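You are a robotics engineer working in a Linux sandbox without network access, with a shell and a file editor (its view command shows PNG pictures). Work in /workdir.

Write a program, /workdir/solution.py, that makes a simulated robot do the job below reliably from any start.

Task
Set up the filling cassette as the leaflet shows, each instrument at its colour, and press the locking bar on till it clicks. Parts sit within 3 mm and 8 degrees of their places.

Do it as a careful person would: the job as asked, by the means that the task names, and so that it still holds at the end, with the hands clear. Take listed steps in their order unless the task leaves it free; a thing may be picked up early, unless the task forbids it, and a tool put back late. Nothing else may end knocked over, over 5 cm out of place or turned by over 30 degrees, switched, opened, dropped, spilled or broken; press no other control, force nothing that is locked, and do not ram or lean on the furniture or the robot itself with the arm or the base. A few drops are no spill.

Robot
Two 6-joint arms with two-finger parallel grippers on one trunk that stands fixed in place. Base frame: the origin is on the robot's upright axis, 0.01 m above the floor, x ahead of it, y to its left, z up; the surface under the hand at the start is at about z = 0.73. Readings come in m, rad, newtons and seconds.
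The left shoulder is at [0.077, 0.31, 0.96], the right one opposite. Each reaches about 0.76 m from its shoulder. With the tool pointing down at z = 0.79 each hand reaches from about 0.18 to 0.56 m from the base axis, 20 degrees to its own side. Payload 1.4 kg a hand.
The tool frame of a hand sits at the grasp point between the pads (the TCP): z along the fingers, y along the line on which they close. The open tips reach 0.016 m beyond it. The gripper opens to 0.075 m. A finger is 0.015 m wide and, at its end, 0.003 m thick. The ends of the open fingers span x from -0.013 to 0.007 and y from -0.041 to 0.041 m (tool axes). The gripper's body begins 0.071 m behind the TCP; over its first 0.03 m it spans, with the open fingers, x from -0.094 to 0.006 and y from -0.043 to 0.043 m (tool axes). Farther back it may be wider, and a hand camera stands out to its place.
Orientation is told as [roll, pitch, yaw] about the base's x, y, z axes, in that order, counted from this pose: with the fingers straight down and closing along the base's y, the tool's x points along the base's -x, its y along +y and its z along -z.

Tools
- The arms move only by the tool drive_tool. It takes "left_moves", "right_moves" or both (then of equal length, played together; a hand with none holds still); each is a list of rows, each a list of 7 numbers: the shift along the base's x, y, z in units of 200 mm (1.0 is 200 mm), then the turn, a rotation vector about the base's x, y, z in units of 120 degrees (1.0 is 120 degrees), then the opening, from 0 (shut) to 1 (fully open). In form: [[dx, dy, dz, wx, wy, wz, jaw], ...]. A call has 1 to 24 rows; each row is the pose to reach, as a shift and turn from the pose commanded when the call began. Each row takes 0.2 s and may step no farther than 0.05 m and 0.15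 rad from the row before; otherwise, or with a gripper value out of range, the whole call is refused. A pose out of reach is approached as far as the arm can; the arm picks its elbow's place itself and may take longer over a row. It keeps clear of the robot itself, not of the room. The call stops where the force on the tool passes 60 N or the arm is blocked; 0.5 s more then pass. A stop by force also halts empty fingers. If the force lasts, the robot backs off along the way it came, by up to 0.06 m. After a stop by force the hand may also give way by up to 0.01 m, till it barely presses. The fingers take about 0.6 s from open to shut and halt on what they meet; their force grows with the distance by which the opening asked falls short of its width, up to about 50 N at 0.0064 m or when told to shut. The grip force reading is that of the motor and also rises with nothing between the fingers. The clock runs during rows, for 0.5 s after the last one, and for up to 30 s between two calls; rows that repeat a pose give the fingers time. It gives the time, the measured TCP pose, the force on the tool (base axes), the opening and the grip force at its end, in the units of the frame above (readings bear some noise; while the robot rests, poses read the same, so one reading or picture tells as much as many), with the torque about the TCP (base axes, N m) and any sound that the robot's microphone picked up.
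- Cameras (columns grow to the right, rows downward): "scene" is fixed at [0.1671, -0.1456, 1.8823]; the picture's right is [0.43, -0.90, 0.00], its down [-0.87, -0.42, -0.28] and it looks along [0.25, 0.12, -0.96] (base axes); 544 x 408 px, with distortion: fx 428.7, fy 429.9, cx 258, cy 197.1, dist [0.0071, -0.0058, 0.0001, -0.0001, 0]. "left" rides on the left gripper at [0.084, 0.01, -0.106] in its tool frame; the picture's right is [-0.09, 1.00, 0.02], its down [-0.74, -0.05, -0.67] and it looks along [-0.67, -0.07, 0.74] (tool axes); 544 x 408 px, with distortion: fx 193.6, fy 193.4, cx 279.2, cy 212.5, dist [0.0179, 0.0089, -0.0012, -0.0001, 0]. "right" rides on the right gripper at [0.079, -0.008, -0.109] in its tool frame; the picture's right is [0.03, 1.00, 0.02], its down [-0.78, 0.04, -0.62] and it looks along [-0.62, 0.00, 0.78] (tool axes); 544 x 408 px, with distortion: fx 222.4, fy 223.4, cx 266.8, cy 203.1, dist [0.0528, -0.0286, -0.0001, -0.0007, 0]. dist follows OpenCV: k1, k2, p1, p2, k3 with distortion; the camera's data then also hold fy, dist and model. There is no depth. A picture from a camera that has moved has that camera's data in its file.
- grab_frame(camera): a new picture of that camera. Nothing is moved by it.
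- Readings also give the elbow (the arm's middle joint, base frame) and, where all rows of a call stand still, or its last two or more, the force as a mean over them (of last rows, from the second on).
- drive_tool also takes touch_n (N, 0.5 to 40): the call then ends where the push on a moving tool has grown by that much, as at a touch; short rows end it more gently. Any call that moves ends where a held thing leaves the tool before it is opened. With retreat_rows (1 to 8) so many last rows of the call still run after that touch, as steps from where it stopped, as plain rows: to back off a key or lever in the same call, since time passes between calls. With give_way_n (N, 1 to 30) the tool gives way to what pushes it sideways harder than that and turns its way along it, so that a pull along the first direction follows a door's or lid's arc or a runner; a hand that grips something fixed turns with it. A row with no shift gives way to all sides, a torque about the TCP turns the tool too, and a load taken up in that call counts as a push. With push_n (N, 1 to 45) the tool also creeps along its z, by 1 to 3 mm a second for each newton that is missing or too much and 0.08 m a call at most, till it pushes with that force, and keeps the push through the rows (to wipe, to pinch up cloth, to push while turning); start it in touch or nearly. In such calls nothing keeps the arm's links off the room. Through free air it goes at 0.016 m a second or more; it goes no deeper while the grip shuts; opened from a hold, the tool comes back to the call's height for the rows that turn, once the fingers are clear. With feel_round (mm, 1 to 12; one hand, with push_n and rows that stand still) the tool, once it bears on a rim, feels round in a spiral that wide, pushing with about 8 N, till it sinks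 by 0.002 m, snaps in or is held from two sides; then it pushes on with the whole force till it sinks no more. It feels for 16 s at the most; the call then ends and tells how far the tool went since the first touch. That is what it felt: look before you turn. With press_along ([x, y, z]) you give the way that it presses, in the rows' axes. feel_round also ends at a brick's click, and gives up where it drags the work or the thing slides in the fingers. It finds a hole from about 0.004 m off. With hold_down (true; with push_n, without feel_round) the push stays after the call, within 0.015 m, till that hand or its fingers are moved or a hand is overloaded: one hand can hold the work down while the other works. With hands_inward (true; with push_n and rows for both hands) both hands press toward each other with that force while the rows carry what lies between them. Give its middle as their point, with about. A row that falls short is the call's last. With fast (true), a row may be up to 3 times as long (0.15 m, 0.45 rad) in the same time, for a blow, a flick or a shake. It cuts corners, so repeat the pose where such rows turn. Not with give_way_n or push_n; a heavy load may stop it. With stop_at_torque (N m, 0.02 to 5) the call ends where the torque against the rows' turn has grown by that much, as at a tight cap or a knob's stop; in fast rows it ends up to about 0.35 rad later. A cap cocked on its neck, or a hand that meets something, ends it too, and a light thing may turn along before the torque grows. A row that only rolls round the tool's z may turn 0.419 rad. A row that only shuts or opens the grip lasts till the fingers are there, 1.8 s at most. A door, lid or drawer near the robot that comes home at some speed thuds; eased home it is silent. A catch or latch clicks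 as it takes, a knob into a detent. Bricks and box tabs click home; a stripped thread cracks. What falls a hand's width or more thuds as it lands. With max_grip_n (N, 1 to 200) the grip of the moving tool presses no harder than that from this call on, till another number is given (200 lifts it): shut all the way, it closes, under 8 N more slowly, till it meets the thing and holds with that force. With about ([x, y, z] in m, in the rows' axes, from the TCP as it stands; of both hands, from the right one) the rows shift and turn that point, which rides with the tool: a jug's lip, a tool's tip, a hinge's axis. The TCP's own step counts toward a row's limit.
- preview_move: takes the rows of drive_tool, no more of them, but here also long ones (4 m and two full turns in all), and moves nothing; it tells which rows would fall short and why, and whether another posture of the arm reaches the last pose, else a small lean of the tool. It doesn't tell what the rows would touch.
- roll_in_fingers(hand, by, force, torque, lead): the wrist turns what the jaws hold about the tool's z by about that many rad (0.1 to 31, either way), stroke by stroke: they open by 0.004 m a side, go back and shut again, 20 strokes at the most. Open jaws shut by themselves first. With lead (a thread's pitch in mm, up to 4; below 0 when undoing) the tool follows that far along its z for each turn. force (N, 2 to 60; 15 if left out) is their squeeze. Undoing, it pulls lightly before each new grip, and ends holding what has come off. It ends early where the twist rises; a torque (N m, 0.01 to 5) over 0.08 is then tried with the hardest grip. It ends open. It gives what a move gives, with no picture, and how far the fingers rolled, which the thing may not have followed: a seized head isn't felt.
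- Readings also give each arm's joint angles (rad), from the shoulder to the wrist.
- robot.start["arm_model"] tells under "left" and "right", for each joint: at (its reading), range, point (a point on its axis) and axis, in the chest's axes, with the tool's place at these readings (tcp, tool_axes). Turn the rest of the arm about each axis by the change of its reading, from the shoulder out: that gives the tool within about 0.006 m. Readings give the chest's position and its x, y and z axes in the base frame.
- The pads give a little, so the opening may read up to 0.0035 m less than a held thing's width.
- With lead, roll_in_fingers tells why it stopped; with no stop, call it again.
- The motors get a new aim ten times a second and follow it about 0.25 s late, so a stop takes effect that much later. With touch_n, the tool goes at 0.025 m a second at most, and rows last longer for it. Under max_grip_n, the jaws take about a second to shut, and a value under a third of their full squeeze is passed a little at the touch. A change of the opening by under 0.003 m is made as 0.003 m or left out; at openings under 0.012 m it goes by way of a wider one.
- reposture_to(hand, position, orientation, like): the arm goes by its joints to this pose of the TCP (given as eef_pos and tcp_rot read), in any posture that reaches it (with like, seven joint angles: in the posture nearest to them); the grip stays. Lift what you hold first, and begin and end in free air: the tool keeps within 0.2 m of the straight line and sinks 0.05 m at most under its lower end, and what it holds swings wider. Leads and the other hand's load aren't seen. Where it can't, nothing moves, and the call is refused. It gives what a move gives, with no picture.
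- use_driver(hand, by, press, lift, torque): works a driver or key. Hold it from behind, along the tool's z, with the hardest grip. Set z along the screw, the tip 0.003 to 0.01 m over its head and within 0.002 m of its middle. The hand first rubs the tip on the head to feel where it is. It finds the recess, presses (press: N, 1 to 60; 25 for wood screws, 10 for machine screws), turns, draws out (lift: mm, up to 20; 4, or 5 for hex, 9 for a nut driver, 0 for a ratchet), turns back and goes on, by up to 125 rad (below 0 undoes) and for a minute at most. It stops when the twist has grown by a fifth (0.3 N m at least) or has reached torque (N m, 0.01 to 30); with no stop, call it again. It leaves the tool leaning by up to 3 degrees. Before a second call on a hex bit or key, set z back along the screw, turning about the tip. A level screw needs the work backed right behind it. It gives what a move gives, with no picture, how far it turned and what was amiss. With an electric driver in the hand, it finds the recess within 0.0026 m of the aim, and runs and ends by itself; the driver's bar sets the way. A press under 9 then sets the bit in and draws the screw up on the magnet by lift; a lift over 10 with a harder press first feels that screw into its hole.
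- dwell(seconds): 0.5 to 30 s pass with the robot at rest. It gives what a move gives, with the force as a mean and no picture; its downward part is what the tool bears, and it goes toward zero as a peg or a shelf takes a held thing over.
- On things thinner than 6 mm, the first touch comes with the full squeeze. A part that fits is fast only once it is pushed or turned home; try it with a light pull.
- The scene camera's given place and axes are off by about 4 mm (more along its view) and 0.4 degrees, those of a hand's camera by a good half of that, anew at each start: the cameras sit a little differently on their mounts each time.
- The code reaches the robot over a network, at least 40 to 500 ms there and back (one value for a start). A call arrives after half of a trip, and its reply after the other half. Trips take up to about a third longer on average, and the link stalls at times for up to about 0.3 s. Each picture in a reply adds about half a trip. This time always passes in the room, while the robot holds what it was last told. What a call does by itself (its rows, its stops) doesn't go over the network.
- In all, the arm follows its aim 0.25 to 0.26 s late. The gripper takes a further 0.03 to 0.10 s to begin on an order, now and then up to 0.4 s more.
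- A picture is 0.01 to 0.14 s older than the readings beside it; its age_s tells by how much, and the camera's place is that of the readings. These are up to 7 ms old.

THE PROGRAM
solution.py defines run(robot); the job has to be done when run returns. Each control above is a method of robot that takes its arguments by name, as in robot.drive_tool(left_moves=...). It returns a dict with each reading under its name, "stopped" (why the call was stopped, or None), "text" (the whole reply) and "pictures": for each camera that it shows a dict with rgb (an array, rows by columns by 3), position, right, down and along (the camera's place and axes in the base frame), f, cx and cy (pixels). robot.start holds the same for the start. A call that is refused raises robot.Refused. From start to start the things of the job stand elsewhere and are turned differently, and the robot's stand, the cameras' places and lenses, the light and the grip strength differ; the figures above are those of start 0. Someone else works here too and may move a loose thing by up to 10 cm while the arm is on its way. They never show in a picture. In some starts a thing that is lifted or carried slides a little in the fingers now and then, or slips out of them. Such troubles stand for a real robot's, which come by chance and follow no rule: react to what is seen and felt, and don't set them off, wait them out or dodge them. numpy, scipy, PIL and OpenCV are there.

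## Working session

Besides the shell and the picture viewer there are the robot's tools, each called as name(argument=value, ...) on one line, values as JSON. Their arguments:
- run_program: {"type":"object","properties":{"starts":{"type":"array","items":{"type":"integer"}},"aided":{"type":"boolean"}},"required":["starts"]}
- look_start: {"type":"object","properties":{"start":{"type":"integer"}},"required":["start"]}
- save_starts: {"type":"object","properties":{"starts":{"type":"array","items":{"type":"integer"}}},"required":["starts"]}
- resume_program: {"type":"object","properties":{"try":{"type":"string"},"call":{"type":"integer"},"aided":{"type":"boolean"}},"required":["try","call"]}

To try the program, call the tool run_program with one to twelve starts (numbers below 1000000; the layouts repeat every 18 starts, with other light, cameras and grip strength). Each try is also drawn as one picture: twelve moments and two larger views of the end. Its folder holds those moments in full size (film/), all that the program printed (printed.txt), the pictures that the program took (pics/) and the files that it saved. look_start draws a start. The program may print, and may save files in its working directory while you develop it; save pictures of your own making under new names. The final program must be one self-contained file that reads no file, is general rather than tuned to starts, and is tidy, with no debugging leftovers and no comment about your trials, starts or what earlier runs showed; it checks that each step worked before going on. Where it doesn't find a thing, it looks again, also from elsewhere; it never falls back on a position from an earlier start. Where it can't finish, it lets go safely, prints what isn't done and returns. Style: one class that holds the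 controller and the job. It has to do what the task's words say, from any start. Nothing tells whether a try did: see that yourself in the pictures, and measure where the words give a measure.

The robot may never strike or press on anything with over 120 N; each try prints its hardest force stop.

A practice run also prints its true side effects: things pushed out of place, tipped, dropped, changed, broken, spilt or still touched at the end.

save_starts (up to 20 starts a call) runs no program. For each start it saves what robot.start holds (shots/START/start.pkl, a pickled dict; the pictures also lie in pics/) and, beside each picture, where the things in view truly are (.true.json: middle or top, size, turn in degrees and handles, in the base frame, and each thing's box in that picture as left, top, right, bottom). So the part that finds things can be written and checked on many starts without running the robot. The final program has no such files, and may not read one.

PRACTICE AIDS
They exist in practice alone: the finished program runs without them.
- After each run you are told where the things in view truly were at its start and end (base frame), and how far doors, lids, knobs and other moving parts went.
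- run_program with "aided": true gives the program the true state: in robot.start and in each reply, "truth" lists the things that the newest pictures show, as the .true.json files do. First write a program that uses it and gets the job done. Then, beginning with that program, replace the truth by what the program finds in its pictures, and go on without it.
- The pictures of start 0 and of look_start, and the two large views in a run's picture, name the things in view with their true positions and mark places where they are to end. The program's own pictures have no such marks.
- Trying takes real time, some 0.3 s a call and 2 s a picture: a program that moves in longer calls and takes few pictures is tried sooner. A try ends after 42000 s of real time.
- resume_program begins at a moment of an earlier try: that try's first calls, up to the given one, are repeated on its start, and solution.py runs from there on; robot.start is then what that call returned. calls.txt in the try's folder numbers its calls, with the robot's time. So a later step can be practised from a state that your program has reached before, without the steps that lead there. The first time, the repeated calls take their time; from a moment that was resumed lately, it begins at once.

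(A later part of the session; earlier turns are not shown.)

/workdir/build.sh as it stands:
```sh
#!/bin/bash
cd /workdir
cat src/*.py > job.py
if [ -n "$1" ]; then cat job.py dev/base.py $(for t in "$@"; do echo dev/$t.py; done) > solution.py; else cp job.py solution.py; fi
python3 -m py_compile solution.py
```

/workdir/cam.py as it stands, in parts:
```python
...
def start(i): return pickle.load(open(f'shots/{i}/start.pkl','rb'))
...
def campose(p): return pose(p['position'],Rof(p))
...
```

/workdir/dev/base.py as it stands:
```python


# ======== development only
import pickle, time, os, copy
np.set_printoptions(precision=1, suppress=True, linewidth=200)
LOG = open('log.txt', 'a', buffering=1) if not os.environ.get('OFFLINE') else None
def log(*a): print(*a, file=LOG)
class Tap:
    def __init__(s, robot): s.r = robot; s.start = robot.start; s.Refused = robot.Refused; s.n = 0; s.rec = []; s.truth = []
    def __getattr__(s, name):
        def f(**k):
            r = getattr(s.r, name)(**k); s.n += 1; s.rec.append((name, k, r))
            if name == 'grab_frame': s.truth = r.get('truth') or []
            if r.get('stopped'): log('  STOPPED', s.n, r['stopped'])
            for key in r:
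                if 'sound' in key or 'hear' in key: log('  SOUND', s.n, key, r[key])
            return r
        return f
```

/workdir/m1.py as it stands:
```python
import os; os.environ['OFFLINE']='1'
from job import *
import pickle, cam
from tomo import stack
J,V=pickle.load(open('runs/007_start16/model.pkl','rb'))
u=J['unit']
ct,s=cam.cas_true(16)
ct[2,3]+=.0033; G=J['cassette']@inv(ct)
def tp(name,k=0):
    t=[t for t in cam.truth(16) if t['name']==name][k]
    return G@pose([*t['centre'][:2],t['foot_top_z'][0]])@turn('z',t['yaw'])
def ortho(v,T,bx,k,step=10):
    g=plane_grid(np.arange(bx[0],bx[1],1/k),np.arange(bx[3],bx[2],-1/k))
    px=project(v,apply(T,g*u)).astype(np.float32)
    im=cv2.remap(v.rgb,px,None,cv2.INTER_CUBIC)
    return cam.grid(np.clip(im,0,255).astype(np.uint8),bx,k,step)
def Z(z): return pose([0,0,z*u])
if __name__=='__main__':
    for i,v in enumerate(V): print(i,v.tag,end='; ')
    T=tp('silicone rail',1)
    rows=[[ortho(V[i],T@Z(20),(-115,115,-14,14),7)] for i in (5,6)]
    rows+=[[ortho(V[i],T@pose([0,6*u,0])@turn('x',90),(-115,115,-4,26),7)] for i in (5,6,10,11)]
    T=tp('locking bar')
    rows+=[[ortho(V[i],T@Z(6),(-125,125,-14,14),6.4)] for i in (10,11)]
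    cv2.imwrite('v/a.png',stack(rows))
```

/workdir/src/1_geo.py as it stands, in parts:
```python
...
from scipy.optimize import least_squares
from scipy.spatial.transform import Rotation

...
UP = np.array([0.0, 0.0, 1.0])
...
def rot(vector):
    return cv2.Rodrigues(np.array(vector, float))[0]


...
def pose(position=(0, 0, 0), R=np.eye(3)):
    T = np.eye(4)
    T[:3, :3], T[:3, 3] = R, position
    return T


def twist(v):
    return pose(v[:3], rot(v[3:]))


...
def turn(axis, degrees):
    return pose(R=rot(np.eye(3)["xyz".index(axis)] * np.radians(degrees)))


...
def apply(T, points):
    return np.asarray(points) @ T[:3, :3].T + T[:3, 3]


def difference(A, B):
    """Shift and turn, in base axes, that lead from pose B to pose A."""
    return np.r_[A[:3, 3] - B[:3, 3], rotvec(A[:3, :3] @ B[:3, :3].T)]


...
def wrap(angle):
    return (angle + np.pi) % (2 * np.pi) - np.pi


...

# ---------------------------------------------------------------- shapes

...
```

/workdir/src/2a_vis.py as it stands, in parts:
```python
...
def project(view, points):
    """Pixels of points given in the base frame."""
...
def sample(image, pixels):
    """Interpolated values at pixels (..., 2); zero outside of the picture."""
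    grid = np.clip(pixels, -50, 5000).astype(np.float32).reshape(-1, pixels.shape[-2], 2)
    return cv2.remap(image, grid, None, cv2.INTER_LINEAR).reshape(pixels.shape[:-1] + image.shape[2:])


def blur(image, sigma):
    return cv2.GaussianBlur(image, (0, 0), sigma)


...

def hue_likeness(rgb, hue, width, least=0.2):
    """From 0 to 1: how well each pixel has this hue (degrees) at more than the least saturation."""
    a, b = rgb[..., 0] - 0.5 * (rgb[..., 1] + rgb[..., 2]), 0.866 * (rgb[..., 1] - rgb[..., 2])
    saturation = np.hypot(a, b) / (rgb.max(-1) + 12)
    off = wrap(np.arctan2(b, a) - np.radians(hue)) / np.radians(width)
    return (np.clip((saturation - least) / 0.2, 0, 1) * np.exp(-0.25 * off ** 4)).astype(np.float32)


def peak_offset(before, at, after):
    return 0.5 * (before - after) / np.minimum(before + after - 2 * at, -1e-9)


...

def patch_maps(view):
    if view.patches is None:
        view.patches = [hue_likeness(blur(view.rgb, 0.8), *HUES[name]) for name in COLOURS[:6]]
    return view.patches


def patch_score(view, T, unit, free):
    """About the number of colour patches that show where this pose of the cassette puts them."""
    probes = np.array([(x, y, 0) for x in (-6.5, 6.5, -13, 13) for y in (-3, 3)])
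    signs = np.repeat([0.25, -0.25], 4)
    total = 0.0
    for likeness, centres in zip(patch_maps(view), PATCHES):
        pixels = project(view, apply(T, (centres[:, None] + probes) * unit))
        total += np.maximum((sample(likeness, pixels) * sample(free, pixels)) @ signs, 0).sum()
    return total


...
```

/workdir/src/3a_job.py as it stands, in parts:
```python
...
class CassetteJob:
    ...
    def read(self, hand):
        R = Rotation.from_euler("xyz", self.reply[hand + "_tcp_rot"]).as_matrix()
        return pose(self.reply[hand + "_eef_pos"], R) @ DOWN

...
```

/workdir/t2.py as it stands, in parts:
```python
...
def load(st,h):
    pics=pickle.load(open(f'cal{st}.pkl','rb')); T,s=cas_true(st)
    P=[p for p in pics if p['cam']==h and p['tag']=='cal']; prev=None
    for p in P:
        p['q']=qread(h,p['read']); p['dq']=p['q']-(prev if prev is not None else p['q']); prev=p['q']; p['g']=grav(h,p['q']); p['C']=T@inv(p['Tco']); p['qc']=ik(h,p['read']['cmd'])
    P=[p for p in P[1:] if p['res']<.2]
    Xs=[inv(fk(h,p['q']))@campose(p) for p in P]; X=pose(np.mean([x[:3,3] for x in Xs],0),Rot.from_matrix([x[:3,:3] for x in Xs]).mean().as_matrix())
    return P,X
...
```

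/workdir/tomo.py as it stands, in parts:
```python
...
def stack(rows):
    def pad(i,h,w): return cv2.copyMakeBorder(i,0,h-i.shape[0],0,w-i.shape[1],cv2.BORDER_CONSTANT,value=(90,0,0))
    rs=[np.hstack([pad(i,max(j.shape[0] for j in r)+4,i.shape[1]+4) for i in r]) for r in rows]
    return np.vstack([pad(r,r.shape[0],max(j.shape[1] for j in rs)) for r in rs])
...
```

View /workdir/v/a.png

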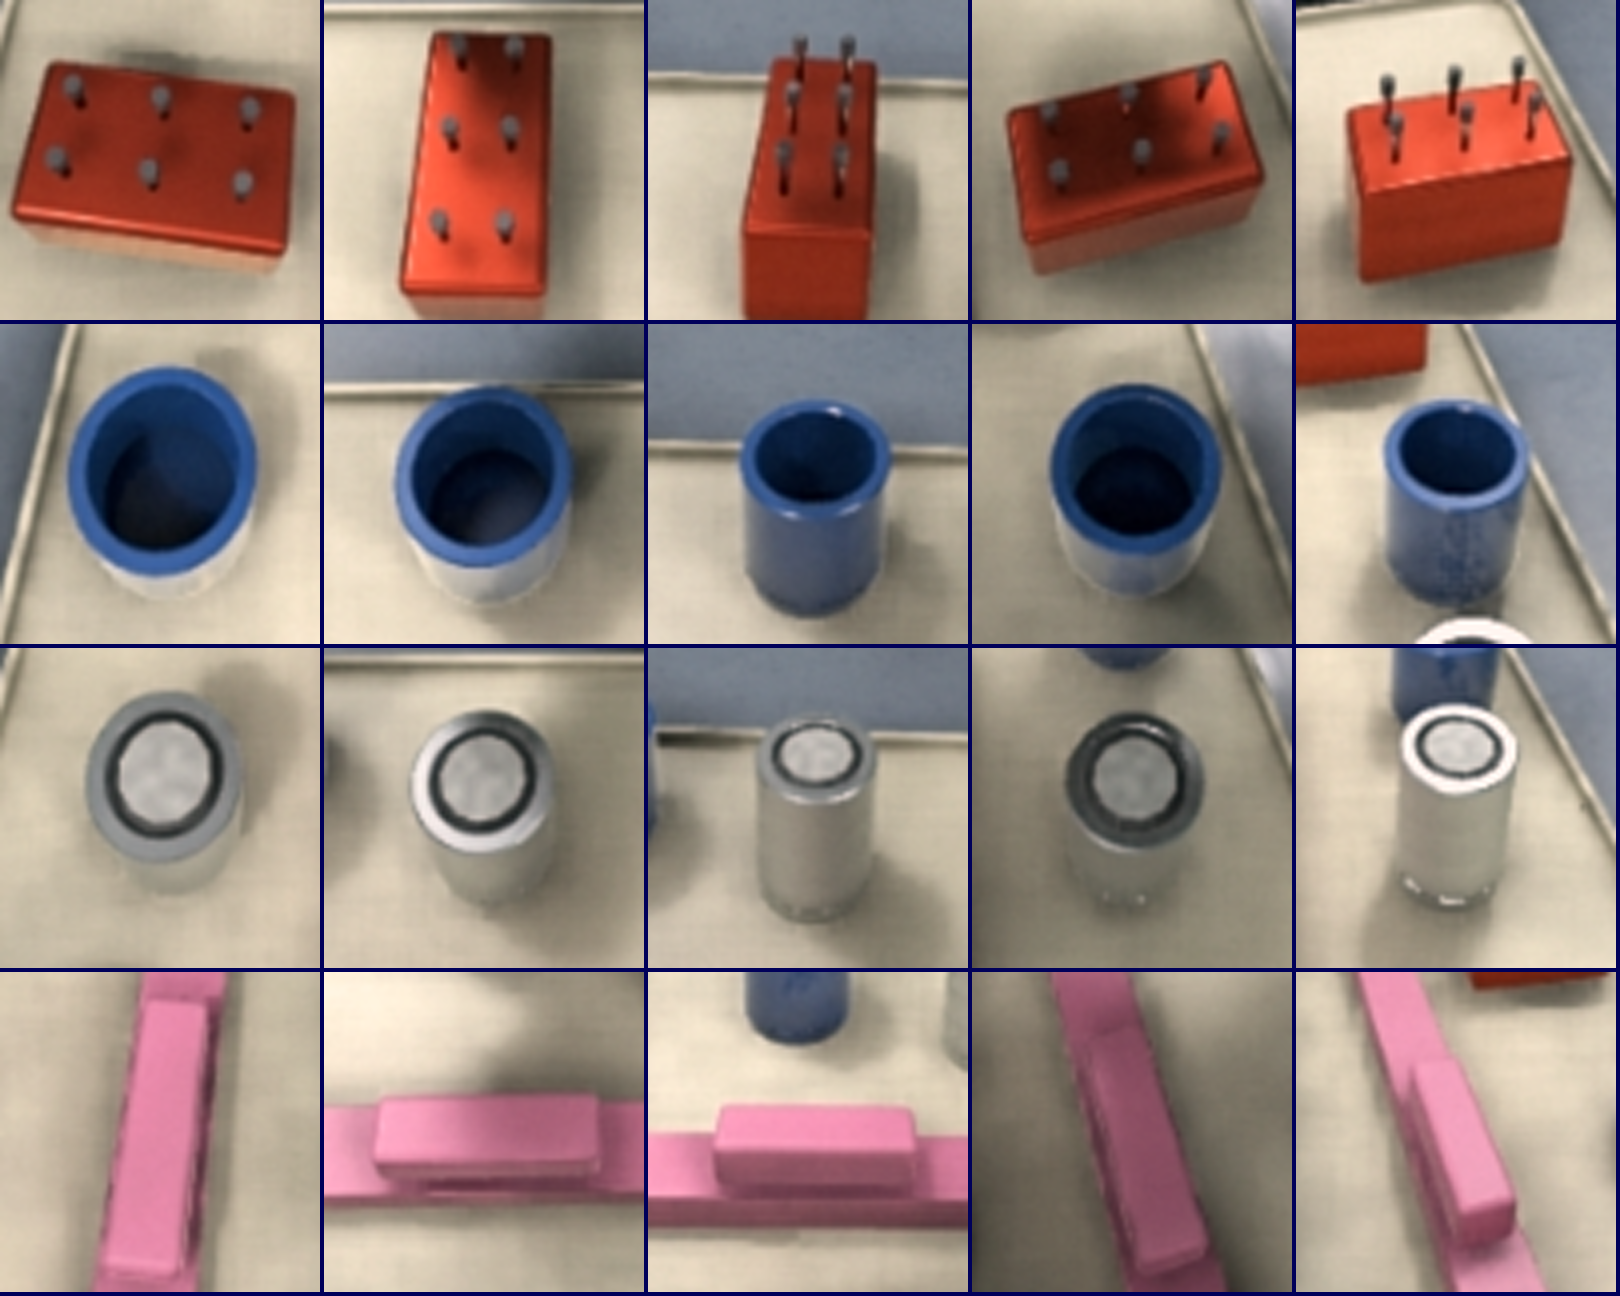

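View /workdir/v/b.png

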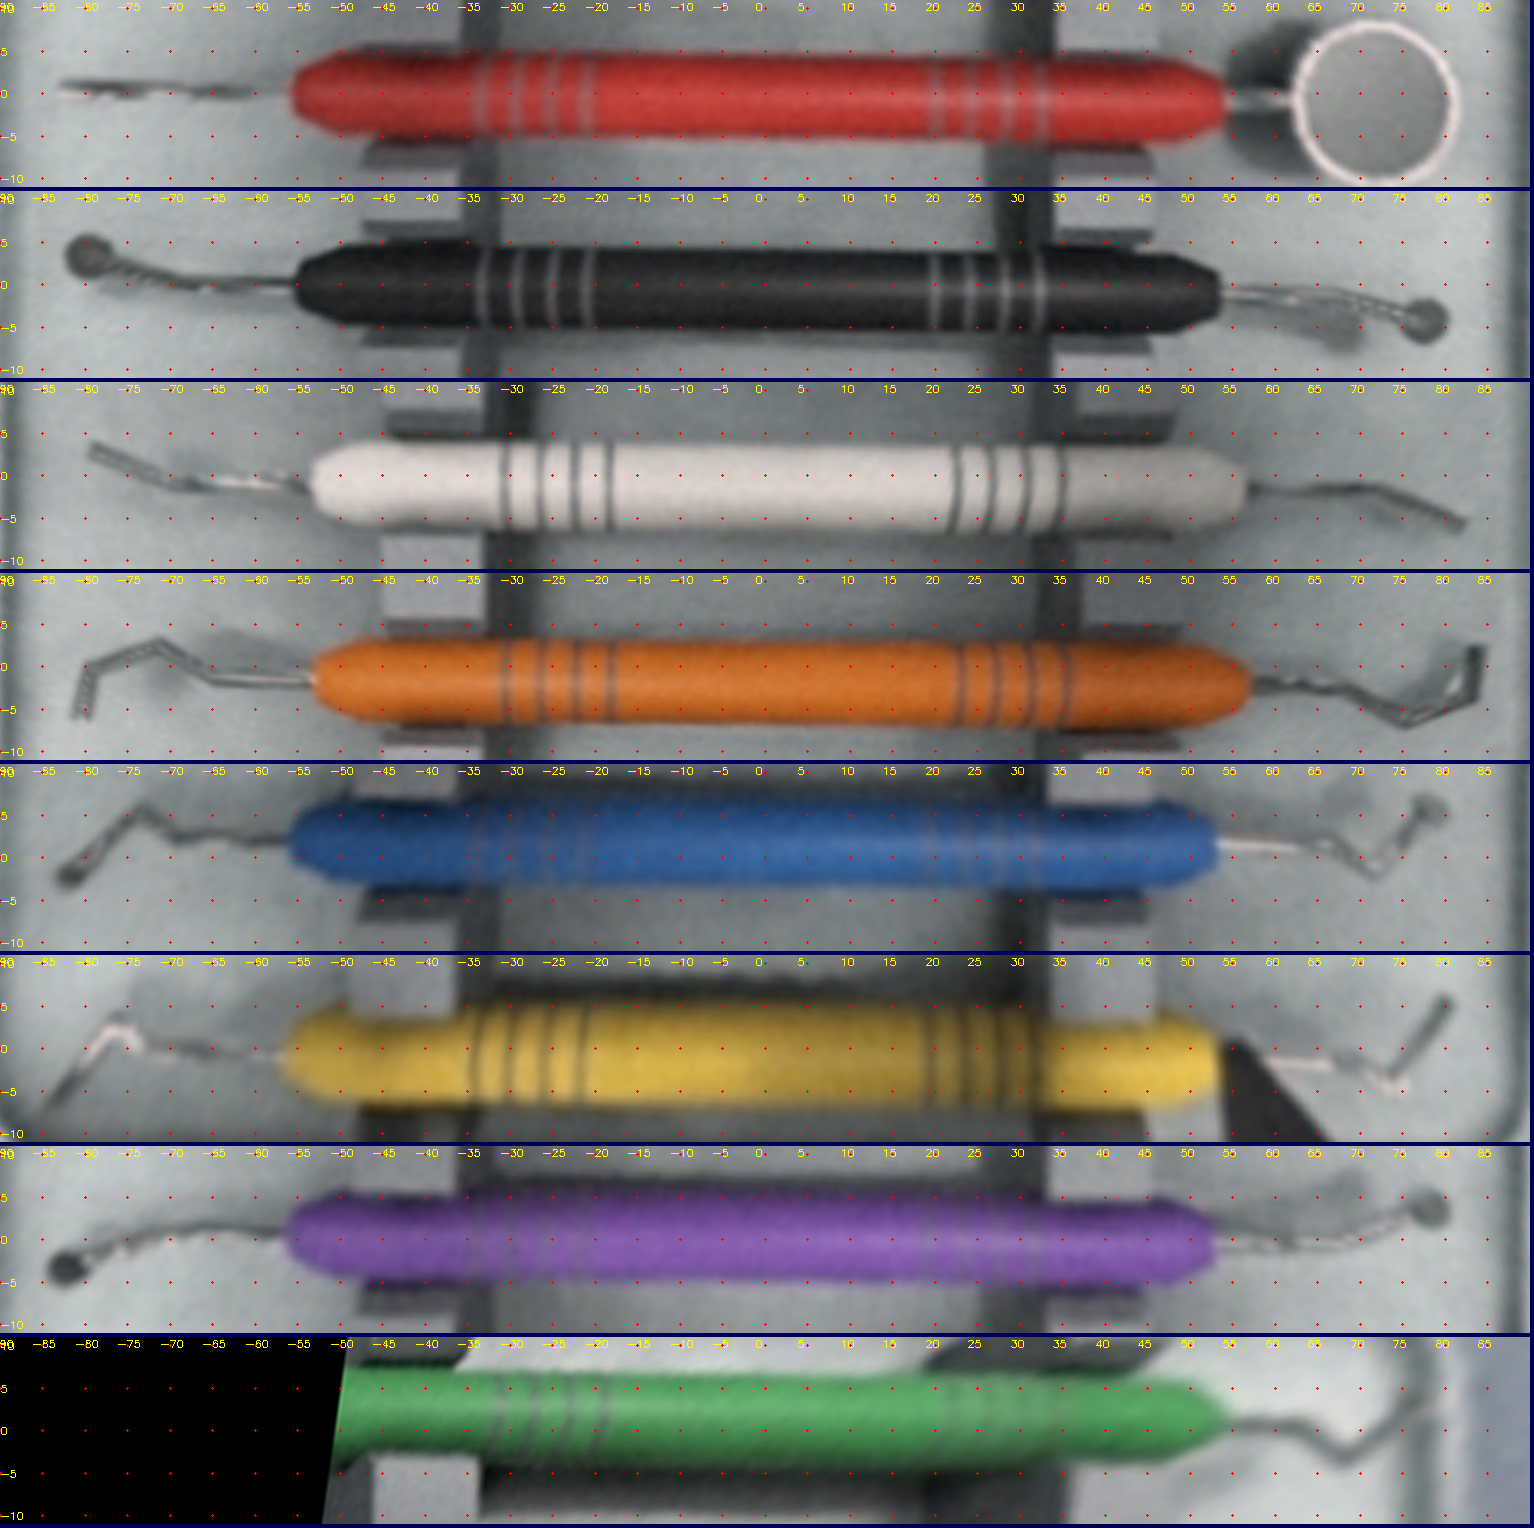

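```bash
cd /workdir && python3 - <<'E'
s=open('src/1_geo.py').read()
i=s.index('# ---------------------------------------------------------------- shapes')
s=s[:i].rstrip('\n')+'\n'
s=s.replace("from scipy.spatial.transform import Rotation","from scipy.spatial import ConvexHull\nfrom scipy.spatial.transform import Rotation")
open('src/1_geo.py','w').write(s)
E
mv src/1_geo.py src/1a_geo.py
cat > src/1b_shapes.py <<'E'


# ---------------------------------------------------------------- shapes

def box(xs, ys, zs):
    return np.array([(x, y, z) for x in xs for y in ys for z in zs], float)


def circle(radius, z, x=0.0, y=0.0, count=32):
    a = np.arange(count) * 2 * np.pi / count
    return np.c_[x + radius * np.cos(a), y + radius * np.sin(a), np.full(count, float(z))]


def lathed(*profile):
    return np.vstack([circle(radius, z) for radius, z in profile])


def rim(radius, z, side, x=0.0):
    """Edges of a circle on a level face; the part's colour lies within it (side 1) or around it (side -1)."""
    points = circle(radius, z, x, count=int(2.5 * radius) + 8)[::side]
    return [(a, b, UP, UP) for a, b in zip(points, np.roll(points, -1, 0))]


def make_shape(pieces, marks=()):
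    """A body of convex pieces: their planes, and points along its edges with the two faces' normals."""
    planes, samples = [], []
    edges = [(*mark, -1) for mark in marks]
    for index, piece in enumerate(pieces):
        hull = ConvexHull(piece)
        planes.append(np.unique(hull.equations.round(5), axis=0))
        for face, normal in enumerate(hull.equations[:, :3]):
            for corner, other in enumerate(hull.neighbors[face]):
                a, b = piece[np.delete(hull.simplices[face], corner)]
                if np.cross(b - a, normal) @ hull.equations[other, :3] < 0:
                    a, b = b, a
                if other > face and normal @ hull.equations[other, :3] < 0.9999:
                    edges.append((a, b, normal, hull.equations[other, :3], index))
    for a, b, left, right, index in edges:
        count = int(norm(b - a) / 3) + 1
        for t in (np.arange(count) + 0.5) / count:
            point = a + t * (b - a)
            if index < 0 or all((p @ np.r_[point, 1]).max() > 0.01 for i, p in enumerate(planes) if i != index):
                samples.append((point, (b - a) / count, left, right))
    points, steps, left, right = np.moveaxis(samples, 1, 0)
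    corners = np.vstack(pieces)
    return Record(pieces=pieces, planes=planes, points=points, steps=steps, left=left, right=right,
                  corners=corners[ConvexHull(corners).vertices])


def rail_shape(floor=8.0, top=18.0, shoulder=15.5, half=7.5, narrow=5.8, side=6.0):
    teeth = [np.vstack([box(np.clip((x - w, x + w), -104, 104), (-side, side), zs)
                        for w, zs in ((half, (floor - 0.005, shoulder)), (narrow, (top,)))])
             for x in range(-104, 105, 26)]
    return make_shape([box((-104, 104), (-side, side), (0, floor))] + teeth)


def bar_shape(thick=8.0, side=8.0, end=117.0, hole=4.0, length=20.0, width=5.0, low=10.0, top=20.0):
    return make_shape([box((-end, end), (-side, side), (0, thick)), box((-length, length), (-width, width), (low, top))],
                      rim(hole, thick, -1, -109) + rim(hole, thick, -1, 109))


def handle_shape(radius=4.8, straight=48.0, thin=2.2, ring=0.6):
    body = lathed((thin, -55), (radius, -straight), (radius, straight), (thin, 55))[:, [2, 0, 1]]
    marks = []
    for x in (-32, -28, -24, -20, 20, 24, 28, 32):
        for side in (-1, 1):
            points = circle(radius + 0.2, x + ring * side, count=12)[::side, [2, 0, 1]]
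            for a, b in zip(points, np.roll(points, -1, 0)):
                normal = (a + b) * [0, 1, 1] / norm((a + b)[1:])
                marks.append((a, b, normal, normal))
    return make_shape([body], marks)


def cup_shape(inner=12.0, top=28.0):
    return make_shape([lathed((15, 0), (15, top))], rim(inner, top, -1))


def holder_shape(inner=6.7, outer=8.3, shoulder=32.0, top=35.0):
    return make_shape([lathed((12, 0), (12, shoulder))], rim(inner, top, -1) + rim(outer, top, 1))


def stand_shape(top=26.0, width=12.0):
    return make_shape([box((-width, width), (-22, 22), (0, top))])


COLOURS = ("red", "orange", "yellow", "green", "blue", "purple", "white", "black")
HUES = {"red": (0, 12), "orange": (27, 11), "yellow": (52, 11), "green": (130, 20), "blue": (215, 16),
        "purple": (270, 18), "teal": (173, 18), "pink": (335, 16), "copper": (9, 12)}
LANES = -115.0 + 26 * np.arange(8)
PATCHES = np.array([[(x, y, 0) for y in (-79, 79)] for x in LANES[:6]])
SLOTS = np.array([(x, y, 0) for x in range(-135, 136, 10) for y in range(-60, 61, 20)], float)
FLOOR_HEIGHT = 6.0
E
./build.sh; cat > m3.py <<'E'
from m1 import *
import json
# colours of parts over all starts, from the truth boxes
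import collections
R=collections.defaultdict(list)
for i in range(36):
    st=cam.start(i)
    for c in ('scene','left','right'):
        p=st['pictures'][c]; v=Record(camera=cam.campose(p),K=cam.Kof(p),dist=p['dist']); rgb=p['rgb'].astype(np.float32)
        a, b = rgb[..., 0] - 0.5 * (rgb[..., 1] + rgb[..., 2]), 0.866 * (rgb[..., 1] - rgb[..., 2]); sat=np.hypot(a,b)/(rgb.max(-1)+12); hue=np.degrees(np.arctan2(b,a))
        if c=='scene': continue
        for t in json.load(open(f'shots/{i}/pics/000_{c}.true.json'))['things']:
            k={'silicone':'teal','locking':'pink','liner':'blue'}.get(t['name'].split()[0],t['name'].split()[0])
            if 'stand' in t['name']: k='copper'
            if k not in HUES: continue
            x0,y0,x1,y1=np.maximum(t['box'],0); S=sat[y0:y1,x0:x1]; H=(hue[y0:y1,x0:x1]-HUES[k][0]+180)%360-180
            m=cv2.erode(((abs(H)<HUES[k][1]*1.3)&(S>(.36 if k=='blue' else .22))).astype(np.uint8),np.ones((3,3)))>0 if S.size else np.zeros(0,bool)
            if m.sum()>60: R[t['name']].append((np.median(H[m])+HUES[k][0],np.median(S[m])))
for n,l in R.items(): print(n,len(l),np.percentile(l,[0,10,50,90,100],axis=0).T.round(2).tolist())
E
python3 m3.py
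```

```text
Traceback (most recent call last):
  File "/workdir/m3.py", line 16, in <module>
    x0,y0,x1,y1=np.maximum(t['box'],0); S=sat[y0:y1,x0:x1]; H=(hue[y0:y1,x0:x1]-HUES[k][0]+180)%360-180
                           ~^^^^^^^
KeyError: 'box'
```

```bash
cd /workdir && sed -i "s/if k not in HUES: continue/if k not in HUES or 'box' not in t: continue/" m3.py && python3 m3.py
```

```text
red bur stand 34 [[-3.2, -1.31, 5.16, 9.65, 12.07], [0.54, 0.57, 0.61, 0.69, 0.75]]
silicone rail 84 [[164.18, 169.88, 177.46, 185.03, 187.48], [0.44, 0.46, 0.53, 0.59, 0.64]]
red mirror 42 [[-8.78, -5.21, 1.88, 6.01, 8.11], [0.41, 0.45, 0.51, 0.55, 0.61]]
orange explorer 32 [[18.89, 21.01, 26.15, 30.6, 38.64], [0.4, 0.44, 0.49, 0.54, 0.57]]
yellow pocket probe 51 [[40.36, 45.39, 52.25, 57.8, 61.67], [0.39, 0.42, 0.47, 0.51, 0.54]]
green excavator 28 [[121.2, 126.21, 137.64, 142.88, 144.33], [0.3, 0.31, 0.35, 0.38, 0.4]]
blue plugger 30 [[210.0, 212.67, 216.73, 220.5, 221.17], [0.41, 0.43, 0.47, 0.51, 0.52]]
purple burnisher 34 [[249.35, 252.84, 259.71, 272.87, 286.1], [0.26, 0.29, 0.33, 0.37, 0.39]]
liner cup 23 [[212.96, 214.1, 218.71, 220.55, 222.52], [0.45, 0.51, 0.6, 0.64, 0.66]]
locking bar 41 [[319.93, 322.26, 331.1, 341.69, 348.73], [0.24, 0.25, 0.28, 0.31, 0.36]]
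```

```bash
cd /workdir && python3 - <<'E'
s=open('src/1b_shapes.py').read()
a=s.index('HUES = {'); b=s.index('LANES =')
s=s[:a]+'''HUES = {"red": (1, 12, 0.45), "orange": (26, 11, 0.45), "yellow": (51, 11, 0.45), "green": (131, 20, 0.36),
        "blue": (216, 16, 0.48), "purple": (267, 18, 0.35), "teal": (174, 18, 0.45), "pink": (335, 16, 0.27),
        "copper": (7, 12, 0.55)}
'''+s[b:]
open('src/1b_shapes.py','w').write(s)
s=open('src/2a_vis.py').read()
a=s.index('def hue_likeness'); b=s.index('def peak_offset')
s=s[:a]+'''def likeness(view, colour):
    """From 0 to 1: how much each pixel looks like this colour. "line" stands for thin dark lines."""
    if colour not in view.maps:
        rgb = blur(view.rgb, 0.6)
        a, b = rgb[..., 0] - 0.5 * (rgb[..., 1] + rgb[..., 2]), 0.866 * (rgb[..., 1] - rgb[..., 2])
        saturation = np.hypot(a, b) / (rgb.max(-1) + 12)
        light = np.log(view.rgb.mean(-1) + 15)
        if colour in HUES:
            hue, width, usual = HUES[colour]
            off = wrap(np.arctan2(b, a) - np.radians(hue)) / np.radians(width)
            result = np.clip((saturation / usual - 0.5) / 0.4, 0, 1) * np.exp(-0.25 * np.square(off * off))
        else:
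            if colour == "line":
                contrast = 2.5 * cv2.morphologyEx(light, cv2.MORPH_BLACKHAT, np.ones((5, 5)))
            elif colour == "black":
                contrast = 1.2 * (cv2.blur(light, (41, 41)) - light) + 0.2
            else:
                contrast = 1.5 * (light - cv2.blur(light, (41, 41))) + 0.35
            result = np.clip(contrast, 0, 1) * np.clip((0.24 - saturation) / 0.12, 0, 1)
        view.maps[colour] = result.astype(np.float32)
    return view.maps[colour]


'''+s[b:]
a=s.index('def patch_maps'); b=s.index('def patch_score')
s=s[:a]+'''def patch_maps(view):
    return [likeness(view, colour) for colour in COLOURS[:6]]


'''+s[b:]
s=s.replace('for likeness, centres in zip(patch_maps','for image, centres in zip(patch_maps').replace('(sample(likeness, pixels)','(sample(image, pixels)')
open('src/2a_vis.py','w').write(s)
E
cat > src/2b_parts.py <<'E'


# ---------------------------------------------------------------- finding parts

def hidden(shape, eye, points):
    """Whether the body lies between the eye and each point, all in the body's frame."""
    result = np.zeros(len(points), bool)
    for planes in shape.planes:
        near, far = points @ planes[:, :3].T + planes[:, 3] + 0.15, planes[:, :3] @ eye + planes[:, 3]
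        crossing = near / (near - far + 1e-9)
        enter = np.where(near > 0, np.where(far > 0, 2, crossing), 0).max(1)
        leave = np.where((near <= 0) & (far > 0), crossing, 1).min(1)
        result |= enter < leave
    return result


def outline(view, shape, T, unit, others):
    """The points on a body's edges that the camera sees. Normals point out of the body's colour."""
    sight = apply(inv(T), view.camera[:3, 3]) / unit - shape.points
    sight /= norm(sight, axis=1, keepdims=True)
    left, right = (sight * shape.left).sum(1), (sight * shape.right).sum(1)
    bend = (shape.left * shape.right).sum(1)
    border = np.where(bend > 0.99995, left > 0.35, (left > 0) != (right > 0))
    index = np.flatnonzero(border | ((bend < 0.75) & (np.minimum(left, right) > 0.12)))
    index = index[~hidden(shape, apply(inv(T), view.camera[:3, 3]) / unit, shape.points[index])]
    points = apply(T, shape.points[index] * unit)
    pixels = project(view, points)
    along = project(view, points + shape.steps[index] @ T[:3, :3].T * unit) - pixels
    lengths = norm(along, axis=1) + 1e-6
    normals = along[:, ::-1] * [-1, 1] * (np.where(left[index] > 0, 1, -1) / lengths)[:, None]
    seen = (sample(view.free, pixels[:, None] + normals[:, None] * [[-2], [2]]).min(1) > 0.99)
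    seen &= apply(inv(view.camera), points)[:, 2] > 0.02
    for other in others:
        if norm(other.pose[:3, 3] - T[:3, 3]) < 0.15:
            back = inv(other.pose)
            seen &= ~hidden(other.kind.shape, apply(back, view.camera[:3, 3]) / unit, apply(back, points) / unit)
    return Record(points=points[seen], pixels=pixels[seen], normals=normals[seen], border=border[index][seen],
                  weights=np.minimum(lengths[seen] / 3, 1), share=lengths[seen].sum() / lengths.sum())


def pixel_slopes(view, edges, frame, spread):
    """How the edge points' pixels move when the body moves by one spread along or about the frame's axes."""
    moves = [frame @ twist(step) @ inv(frame) for step in np.diag(spread) * 0.01]
    return np.stack([project(view, apply(move, edges.points)) - edges.pixels for move in moves], -1) * 100


def gradients(image, sigma):
    smooth = blur(image, sigma)
    return cv2.Sobel(smooth, -1, 1, 0, ksize=1) / 2, cv2.Sobel(smooth, -1, 0, 1, ksize=1) / 2


def edge_tensor(view, sigma):
    """Strength and direction of the picture's edges, above their local mean."""
    if sigma not in view.maps:
        gx, gy = gradients(np.log(view.rgb + 25), 0.6)
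        tensor = np.stack([(gx * gx).mean(-1), (gx * gy).mean(-1), (gy * gy).mean(-1)], -1)
        strength = np.sqrt(tensor[..., :1] + tensor[..., 2:])
        tensor /= (strength + 0.01) * (strength + 0.08)
        view.maps[sigma] = blur(tensor, 0.7 * sigma) - blur(tensor, 3 * sigma)
    return view.maps[sigma]


def search_edges(view, edges, slopes, colour, start, width, sigma):
    """Random search for the move, in spreads, that lays the outline on the picture's edges and colour."""
    rng = np.random.default_rng(0)
    chosen = rng.permutation(len(edges.weights))[:220]
    nx, ny = edges.normals[chosen].T
    outward = -2.5 * sigma * edges.border[chosen]
    factors = np.stack([nx * nx, 2 * nx * ny, ny * ny], -1) * 2, np.stack([nx * outward, ny * outward], -1)
    images = edge_tensor(view, sigma), np.stack(gradients(likeness(view, colour), sigma), -1)
    weights = edges.weights[chosen] / edges.weights[chosen].sum()
    tries = rng.normal(size=(1500, 6)) @ width
    tries[0] = 0
    for _ in range(4):
        pixels = edges.pixels[chosen] + np.einsum("ijk,nk->nij", slopes[chosen], tries, optimize=True)
        score = sum(sample(image * view.free[..., None], pixels).reshape(len(tries), -1)
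                    @ (factor * weights[:, None]).ravel() for image, factor in zip(images, factors))
        best = tries[np.argsort(0.008 * ((start + tries) ** 2).sum(1) - score)[:25]]
        jitter = rng.multivariate_normal(np.zeros(6), np.cov(best.T) / 2, 500)
        tries = np.vstack([best, best[rng.integers(25, size=500)] + jitter])
    return tries[0]


def match_edges(view, edges):
    """For each edge point: how far along its normal the picture's edge lies, in pixels, and its strength."""
    steps = np.arange(-6, 7) / 2
    tangents = edges.normals[:, ::-1] * [1, -1]
    profile = sum(sample(view.rgb, (edges.pixels + side * tangents)[:, None] + steps[:, None] * edges.normals[:, None])
                  for side in (-1, 0, 1)) / 3
    slope = norm(profile[:, 2:] - profile[:, :-2], axis=-1) / (profile.mean((1, 2))[:, None] + 25)
    peaks = (slope[:, 1:-1] >= slope[:, :-2]) & (slope[:, 1:-1] > slope[:, 2:])
    best = (peaks * slope[:, 1:-1] * np.exp(-steps[2:-2] ** 2 / 3)).argmax(1)
    rows = np.arange(len(best))
    offsets = steps[best + 2] + peak_offset(slope[rows, best], slope[rows, best + 1], slope[rows, best + 2]) / 2
    strength = peaks[rows, best] * slope[rows, best + 1]
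    return np.clip(offsets, -3, 3), strength ** 2 / (strength ** 2 + 0.1 ** 2)


def fit_part(view, part, guess, frame, spread, unit, others=()):
    """The part's pose near a guess whose spread along and about the frame's axes is given; or None."""
    spread, total, width = np.array(spread, float), np.zeros(6), np.eye(6)
    for sigma in (4, 2, 1, 0, 0, 0):
        T = frame @ twist(total * spread) @ inv(frame) @ guess
        edges = outline(view, part.kind.shape, T, unit, others)
        if edges.weights.sum() < 12:
            return None
        slopes = pixel_slopes(view, edges, frame, spread)
        across = (slopes * edges.normals[..., None]).sum(1)
        stiffness = across.T @ across / len(across)
        if not sigma:
            offsets, strength = match_edges(view, edges)
            step = np.zeros(6)
            for _ in range(4):
                weights = edges.weights * strength / (1 + ((offsets - across @ step) / 0.4) ** 2) / 0.6 ** 2
                step = np.linalg.solve(across.T * weights @ across + np.eye(6), across.T * weights @ offsets - total)
            total += step
        elif np.trace(stiffness) > sigma ** 2:
            total += search_edges(view, edges, slopes, part.colour, total, width, sigma)
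            width = np.linalg.cholesky(inv(np.eye(6) + stiffness / (0.4 * sigma) ** 2)).T
    inner, outer = sample(likeness(view, part.colour), edges.pixels + edges.normals * [[[-1]], [[1]]])
    return Record(pose=frame @ twist(total * spread) @ inv(frame) @ guess, share=edges.share, moved=norm(total),
                  edge=np.average(strength * np.exp(-(offsets / 0.8) ** 2), weights=edges.weights),
                  tint=np.average(inner - outer, weights=edges.weights * edges.border + 1e-9))
E
./build.sh; cat > m4.py <<'E'
from m1 import *
import time
np.set_printoptions(precision=2,suppress=True,linewidth=200)
for v in V: v.maps={}
def P(name,colour,shape,k=0,extra=np.eye(4)): return Record(name=name,colour=colour,kind=Record(shape=shape),pose=tp(name,k)@extra)
H=handle_shape(); X=Z(5.2)@turn('z',90)
parts=[P('silicone rail','teal',rail_shape()),P('silicone rail','teal',rail_shape(),1),P('locking bar','pink',bar_shape()),P('liner cup','blue',cup_shape()),P('pellet holder','line',holder_shape()),P('red bur stand','copper',stand_shape())]
parts+=[P(n,n.split()[0],H,0,X) for n in ('red mirror','orange explorer','yellow pocket probe','green excavator','blue plugger','purple burnisher','white liner applicator','black composite paddle')]
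def draw(v,part,T,k=4,others=(),unit=None,pad=8):
    e=outline(v,part.kind.shape,T,unit or u,others)
    lo=np.maximum(e.pixels.min(0).astype(int)-pad,0); hi=e.pixels.max(0).astype(int)+pad
    im=cv2.resize(np.clip(v.rgb[lo[1]:hi[1],lo[0]:hi[0],::-1],0,255).astype(np.uint8),None,fx=k,fy=k,interpolation=cv2.INTER_CUBIC)
    for p,b in zip(e.pixels,e.border): cv2.circle(im,tuple(np.round(((p-lo+.5)*k-.5)*8).astype(int).tolist()),8,(0,255,255) if b else (0,0,255),-1,cv2.LINE_AA,3)
    return im[::-1,::-1]
if __name__=='__main__':
  res={}
  for pi,p in enumerate(parts):
    L=[]
    for i,v in enumerate(V):
        t=time.time(); f=fit_part(v,p,p.pose,p.pose,[.004,.004,.003,.01,.01,.04],u,[o for o in parts if o is not p])
        if f and f.share>.5: L.append(np.r_[i,difference(f.pose,p.pose)*1e3,f.share,f.edge,f.tint,time.time()-t]); res[pi,i]=f
    L=np.array(L); print(p.name,len(L)); print('  med',np.median(L,0)[1:]); print('  sd ',L.std(0)[1:]); print('  min',L.min(0)[7:])
  pickle.dump(res,open('m4.pkl','wb'))
E
python3 m4.py
```

```text
silicone rail 11
  med [ 0.56 -1.17  1.64 -4.41 -7.25 -5.37  0.79  0.68  0.48  0.17]
  sd  [ 1.12  0.74  0.62  3.65 10.63  2.68  0.18  0.1   0.08  0.04]
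  min [0.51 0.43 0.37 0.07]
silicone rail 17
  med [ 0.18 -0.32  1.2  -3.81  0.62  6.14  0.69  0.7   0.41  0.09]
  sd  [0.88 0.45 0.62 3.27 9.96 2.83 0.17 0.11 0.1  0.03]
  min [0.51 0.39 0.3  0.04]
locking bar 18
  med [-0.25 -1.24 -0.94 -4.38  4.29  2.06  0.88  0.57  0.52  0.11]
  sd  [0.97 1.22 1.64 6.76 6.73 3.17 0.17 0.08 0.08 0.04]
  min [0.54 0.45 0.38 0.05]
liner cup 25
  med [ 1.12 -0.45 -3.97 -1.7  -2.47 -0.23  1.    0.7   0.13  0.07]
  sd  [1.3  1.86 0.92 3.85 3.75 4.76 0.05 0.05 0.15 0.01]
  min [ 0.75  0.57 -0.25  0.05]
pellet holder 22
  med [-0.5  -0.79  0.24 -0.95 -1.28 -0.02  1.    0.49  0.33  0.07]
  sd  [1.26 1.64 2.89 6.73 6.35 4.52 0.12 0.06 0.14 0.01]
  min [0.54 0.38 0.09 0.05]
red bur stand 27
  med [ 0.7   1.02 -4.84 -2.93 -0.7   1.41  1.    0.69  0.67  0.06]
  sd  [1.69 2.53 2.12 7.29 4.08 8.16 0.14 0.07 0.12 0.01]
  min [0.54 0.55 0.35 0.04]
red mirror 9
  med [-0.95  0.6  -0.27  0.06  0.04 -5.12  1.    0.5   0.37  0.16]
  sd  [0.86 0.74 2.14 0.14 2.04 3.01 0.07 0.07 0.13 0.04]
  min [0.78 0.36 0.01 0.04]
orange explorer 6
  med [-3.18  1.9  -0.16 -0.03  1.96 -8.97  0.91  0.61  0.36  0.1 ]
  sd  [0.63 0.5  0.74 0.17 2.08 3.92 0.05 0.05 0.03 0.01]
  min [0.86 0.55 0.34 0.08]
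yellow pocket probe 10
  med [-1.2  -0.22 -1.22  0.04  0.7  -3.98  0.94  0.57  0.35  0.08]
  sd  [ 1.15  1.99  1.35  0.12  1.3  13.03  0.13  0.09  0.09  0.02]
  min [0.53 0.37 0.13 0.04]
green excavator 5
  med [ -1.54   0.62  -1.11   0.08   1.83 -11.07   0.89   0.43   0.39   0.09]
  sd  [0.51 0.77 0.89 0.51 1.73 3.94 0.02 0.03 0.07 0.  ]
  min [0.85 0.38 0.33 0.09]
blue plugger 7
  med [-1.69  1.24 -1.15  0.02  1.75 -7.22  0.96  0.47  0.48  0.1 ]
  sd  [0.84 0.72 1.16 0.25 2.2  3.27 0.08 0.04 0.06 0.  ]
  min [0.76 0.37 0.37 0.09]
purple burnisher 9
  med [-2.02  2.19 -0.31  0.02  0.81 -5.71  1.    0.36  0.38  0.09]
  sd  [1.02 1.39 2.79 0.18 2.28 3.97 0.06 0.04 0.14 0.02]
  min [ 0.83  0.31 -0.    0.04]
white liner applicator 6
  med [-2.74  1.   -1.55  0.05  2.11 -6.85  0.96  0.66  0.32  0.08]
  sd  [0.67 0.42 0.56 0.2  3.58 3.47 0.05 0.07 0.07 0.01]
  min [0.87 0.59 0.23 0.08]
black composite paddle 8
  med [-1.07  0.49 -1.68 -0.01  0.29 -7.12  1.    0.69  0.35  0.08]
  sd  [0.8  0.64 0.54 0.34 2.42 3.64 0.03 0.06 0.08 0.01]
  min [0.92 0.59 0.23 0.07]
```

```bash
cd /workdir && cat > m5.py <<'E'
from m4 import *
import inspect,sys
res=pickle.load(open('m4.pkl','rb'))
def refine(v,shape,T,others,n=4):
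    spread=np.array([.004,.004,.004,.008,.008,.04]); total=np.zeros(6); G0=T
    for _ in range(n):
        T=G0@twist(total*spread); e=outline(v,shape,T,u,()); across=(pixel_slopes(v,e,G0,spread)*e.normals[...,None]).sum(1); off,st=match_edges(v,e); step=np.zeros(6)
        for _ in range(4):
            w=e.weights*st/(1+((off-across@step)/.5)**2)/.36; step=np.linalg.solve(across.T*w@across+np.eye(6),across.T*w@off-total)
        total+=step
    r=off-across@step
    return G0@twist(total*spread),np.average(st*np.exp(-(r/.6)**2),weights=e.weights)
def tune(fn,ids,**init):
    d={k:p.default for k,p in inspect.signature(fn).parameters.items()}; d.update(init)
    C=[(norm(V[i].camera[:3,3]-f.pose[:3,3]),pi,i) for (pi,i),f in res.items() if pi in ids and f.share>.7]; C=sorted(C)[:8]
    Ts=[pose(res[pi,i].pose[:3,3],rot(UP*np.arctan2(res[pi,i].pose[1,0],res[pi,i].pose[0,0]))) for _,pi,i in C]
    def ev(d):
        sh=fn(**d); o=[refine(V[i],sh,T,(),3) for (_,pi,i),T in zip(C,Ts)]; return np.mean([q for _,q in o]),[T for T,_ in o]
    for stp in (2,1,.5,.25,.25,.1,.1):
        best,o=ev(d); Ts=[pose(T[:3,3],rot(UP*np.arctan2(T[1,0],T[0,0]))) for T in o]; best,o=ev(d)
        for k in d:
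            for sg in (1,-1):
                while True:
                    e=dict(d); e[k]=round(e[k]+sg*stp,2)
                    if e[k]<=0: break
                    q,oo=ev(e)
                    if q>best: best,d,o=q,e,oo
                    else: break
    print(fn.__name__,d,best); print(np.array([difference(T,parts[pi].pose)[:3]*1e3 for T,(_,pi,i) in zip(o,C)]).T)
    return [draw(V[i],Record(kind=Record(shape=fn(**d))),T,3) for T,(_,pi,i) in zip(o,C)]
if sys.argv[1]=='a':
    rows=[tune(cup_shape,[3]),tune(holder_shape,[4]),tune(stand_shape,[5],top=22.)]+[[i] for i in tune(handle_shape,range(6,14))[:0]]
    cv2.imwrite('v/a.png',stack(rows))
else:
    r=tune(rail_shape,[0,1])+tune(bar_shape,[2]); cv2.imwrite('v/b.png',stack([[i] for i in r if i.shape[1]>3*i.shape[0]]))
E
sed -i 's/^def cup_shape(inner=12.0, top=28.0)/def cup_shape(inner=12.0, top=28.0, foot=15.0)/; s/lathed((15, 0), (15, top))/lathed((foot, 0), (15, top))/' src/1b_shapes.py; ./build.sh; export OMP_NUM_THREADS=1; (python3 m5.py a & python3 m5.py b; wait)
```

```text
cup_shape {'inner': 12.0, 'top': 25.55, 'foot': 15.15} 0.7128098834429951
[[-0.8   0.35 -0.59  0.33  0.1   2.2   0.66  0.03]
 [-1.1  -0.14 -0.45  0.21 -0.17  0.4  -0.63  0.27]
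 [ 0.05  1.1   0.52 -0.69 -0.06 -0.64 -0.37 -1.43]]
holder_shape {'inner': 6.7, 'outer': 8.3, 'shoulder': 35.25, 'top': 35.0} 0.5101617440333808
[[ 0.57  0.95 -1.38  1.17 -0.63  0.05  0.85 -0.57]
 [ 0.52 -0.17 -1.89 -0.29 -0.16 -0.56  0.95 -3.31]
 [-5.36 -4.07 -2.72 -1.7  -1.48 -5.35 -7.22 -6.27]]
stand_shape {'top': 24.85, 'width': 12.0} 0.6895164081587253
[[-0.31 -0.13  0.31 -0.74  1.25  2.17  0.85  1.11]
 [-0.56 -0.02  0.47  1.01 -0.7  -1.41  3.44  0.23]
 [-4.12 -3.4  -3.3  -4.14 -4.54 -4.84 -5.27 -5.41]]
handle_shape {'radius': 4.8, 'straight': 49.9, 'thin': 1.7, 'ring': 0.7} 0.5920420187681468
[[-1.06 -0.96 -0.36 -2.15 -0.26 -1.9  -0.8  -2.74]
 [ 1.74  0.08 -0.64  2.09 -0.29  1.14 -0.44  1.85]
 [-0.96 -1.57 -1.01  0.13 -0.33 -1.23 -1.49 -0.53]]
rail_shape {'floor': 8.65, 'top': 19.0, 'shoulder': 14.95, 'half': 7.5, 'narrow': 5.65, 'side': 5.9} 0.690025247922462
[[ 0.82 -0.76 -0.16 -1.09  0.35 -0.88  0.15  0.23]
 [-1.19 -1.65 -0.27 -1.23 -0.29 -0.88 -0.74 -0.76]
 [ 0.71  0.5   0.32 -0.07  0.38 -0.06  0.88  0.25]]
bar_shape {'thick': 8.45, 'side': 8.0, 'end': 116.7, 'hole': 4.1, 'length': 14.5, 'width': 6.45, 'low': 10.8, 'top': 19.7} 0.5639356967973619
[[ 0.2  -0.91 -0.27 -0.17  0.52 -0.89  0.55 -0.59]
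 [-1.63 -2.9  -3.35 -1.69  0.66 -2.48 -1.47 -0.64]
 [-0.32 -0.62 -5.73 -0.82 -5.86 -0.59  0.09 -3.47]]
```

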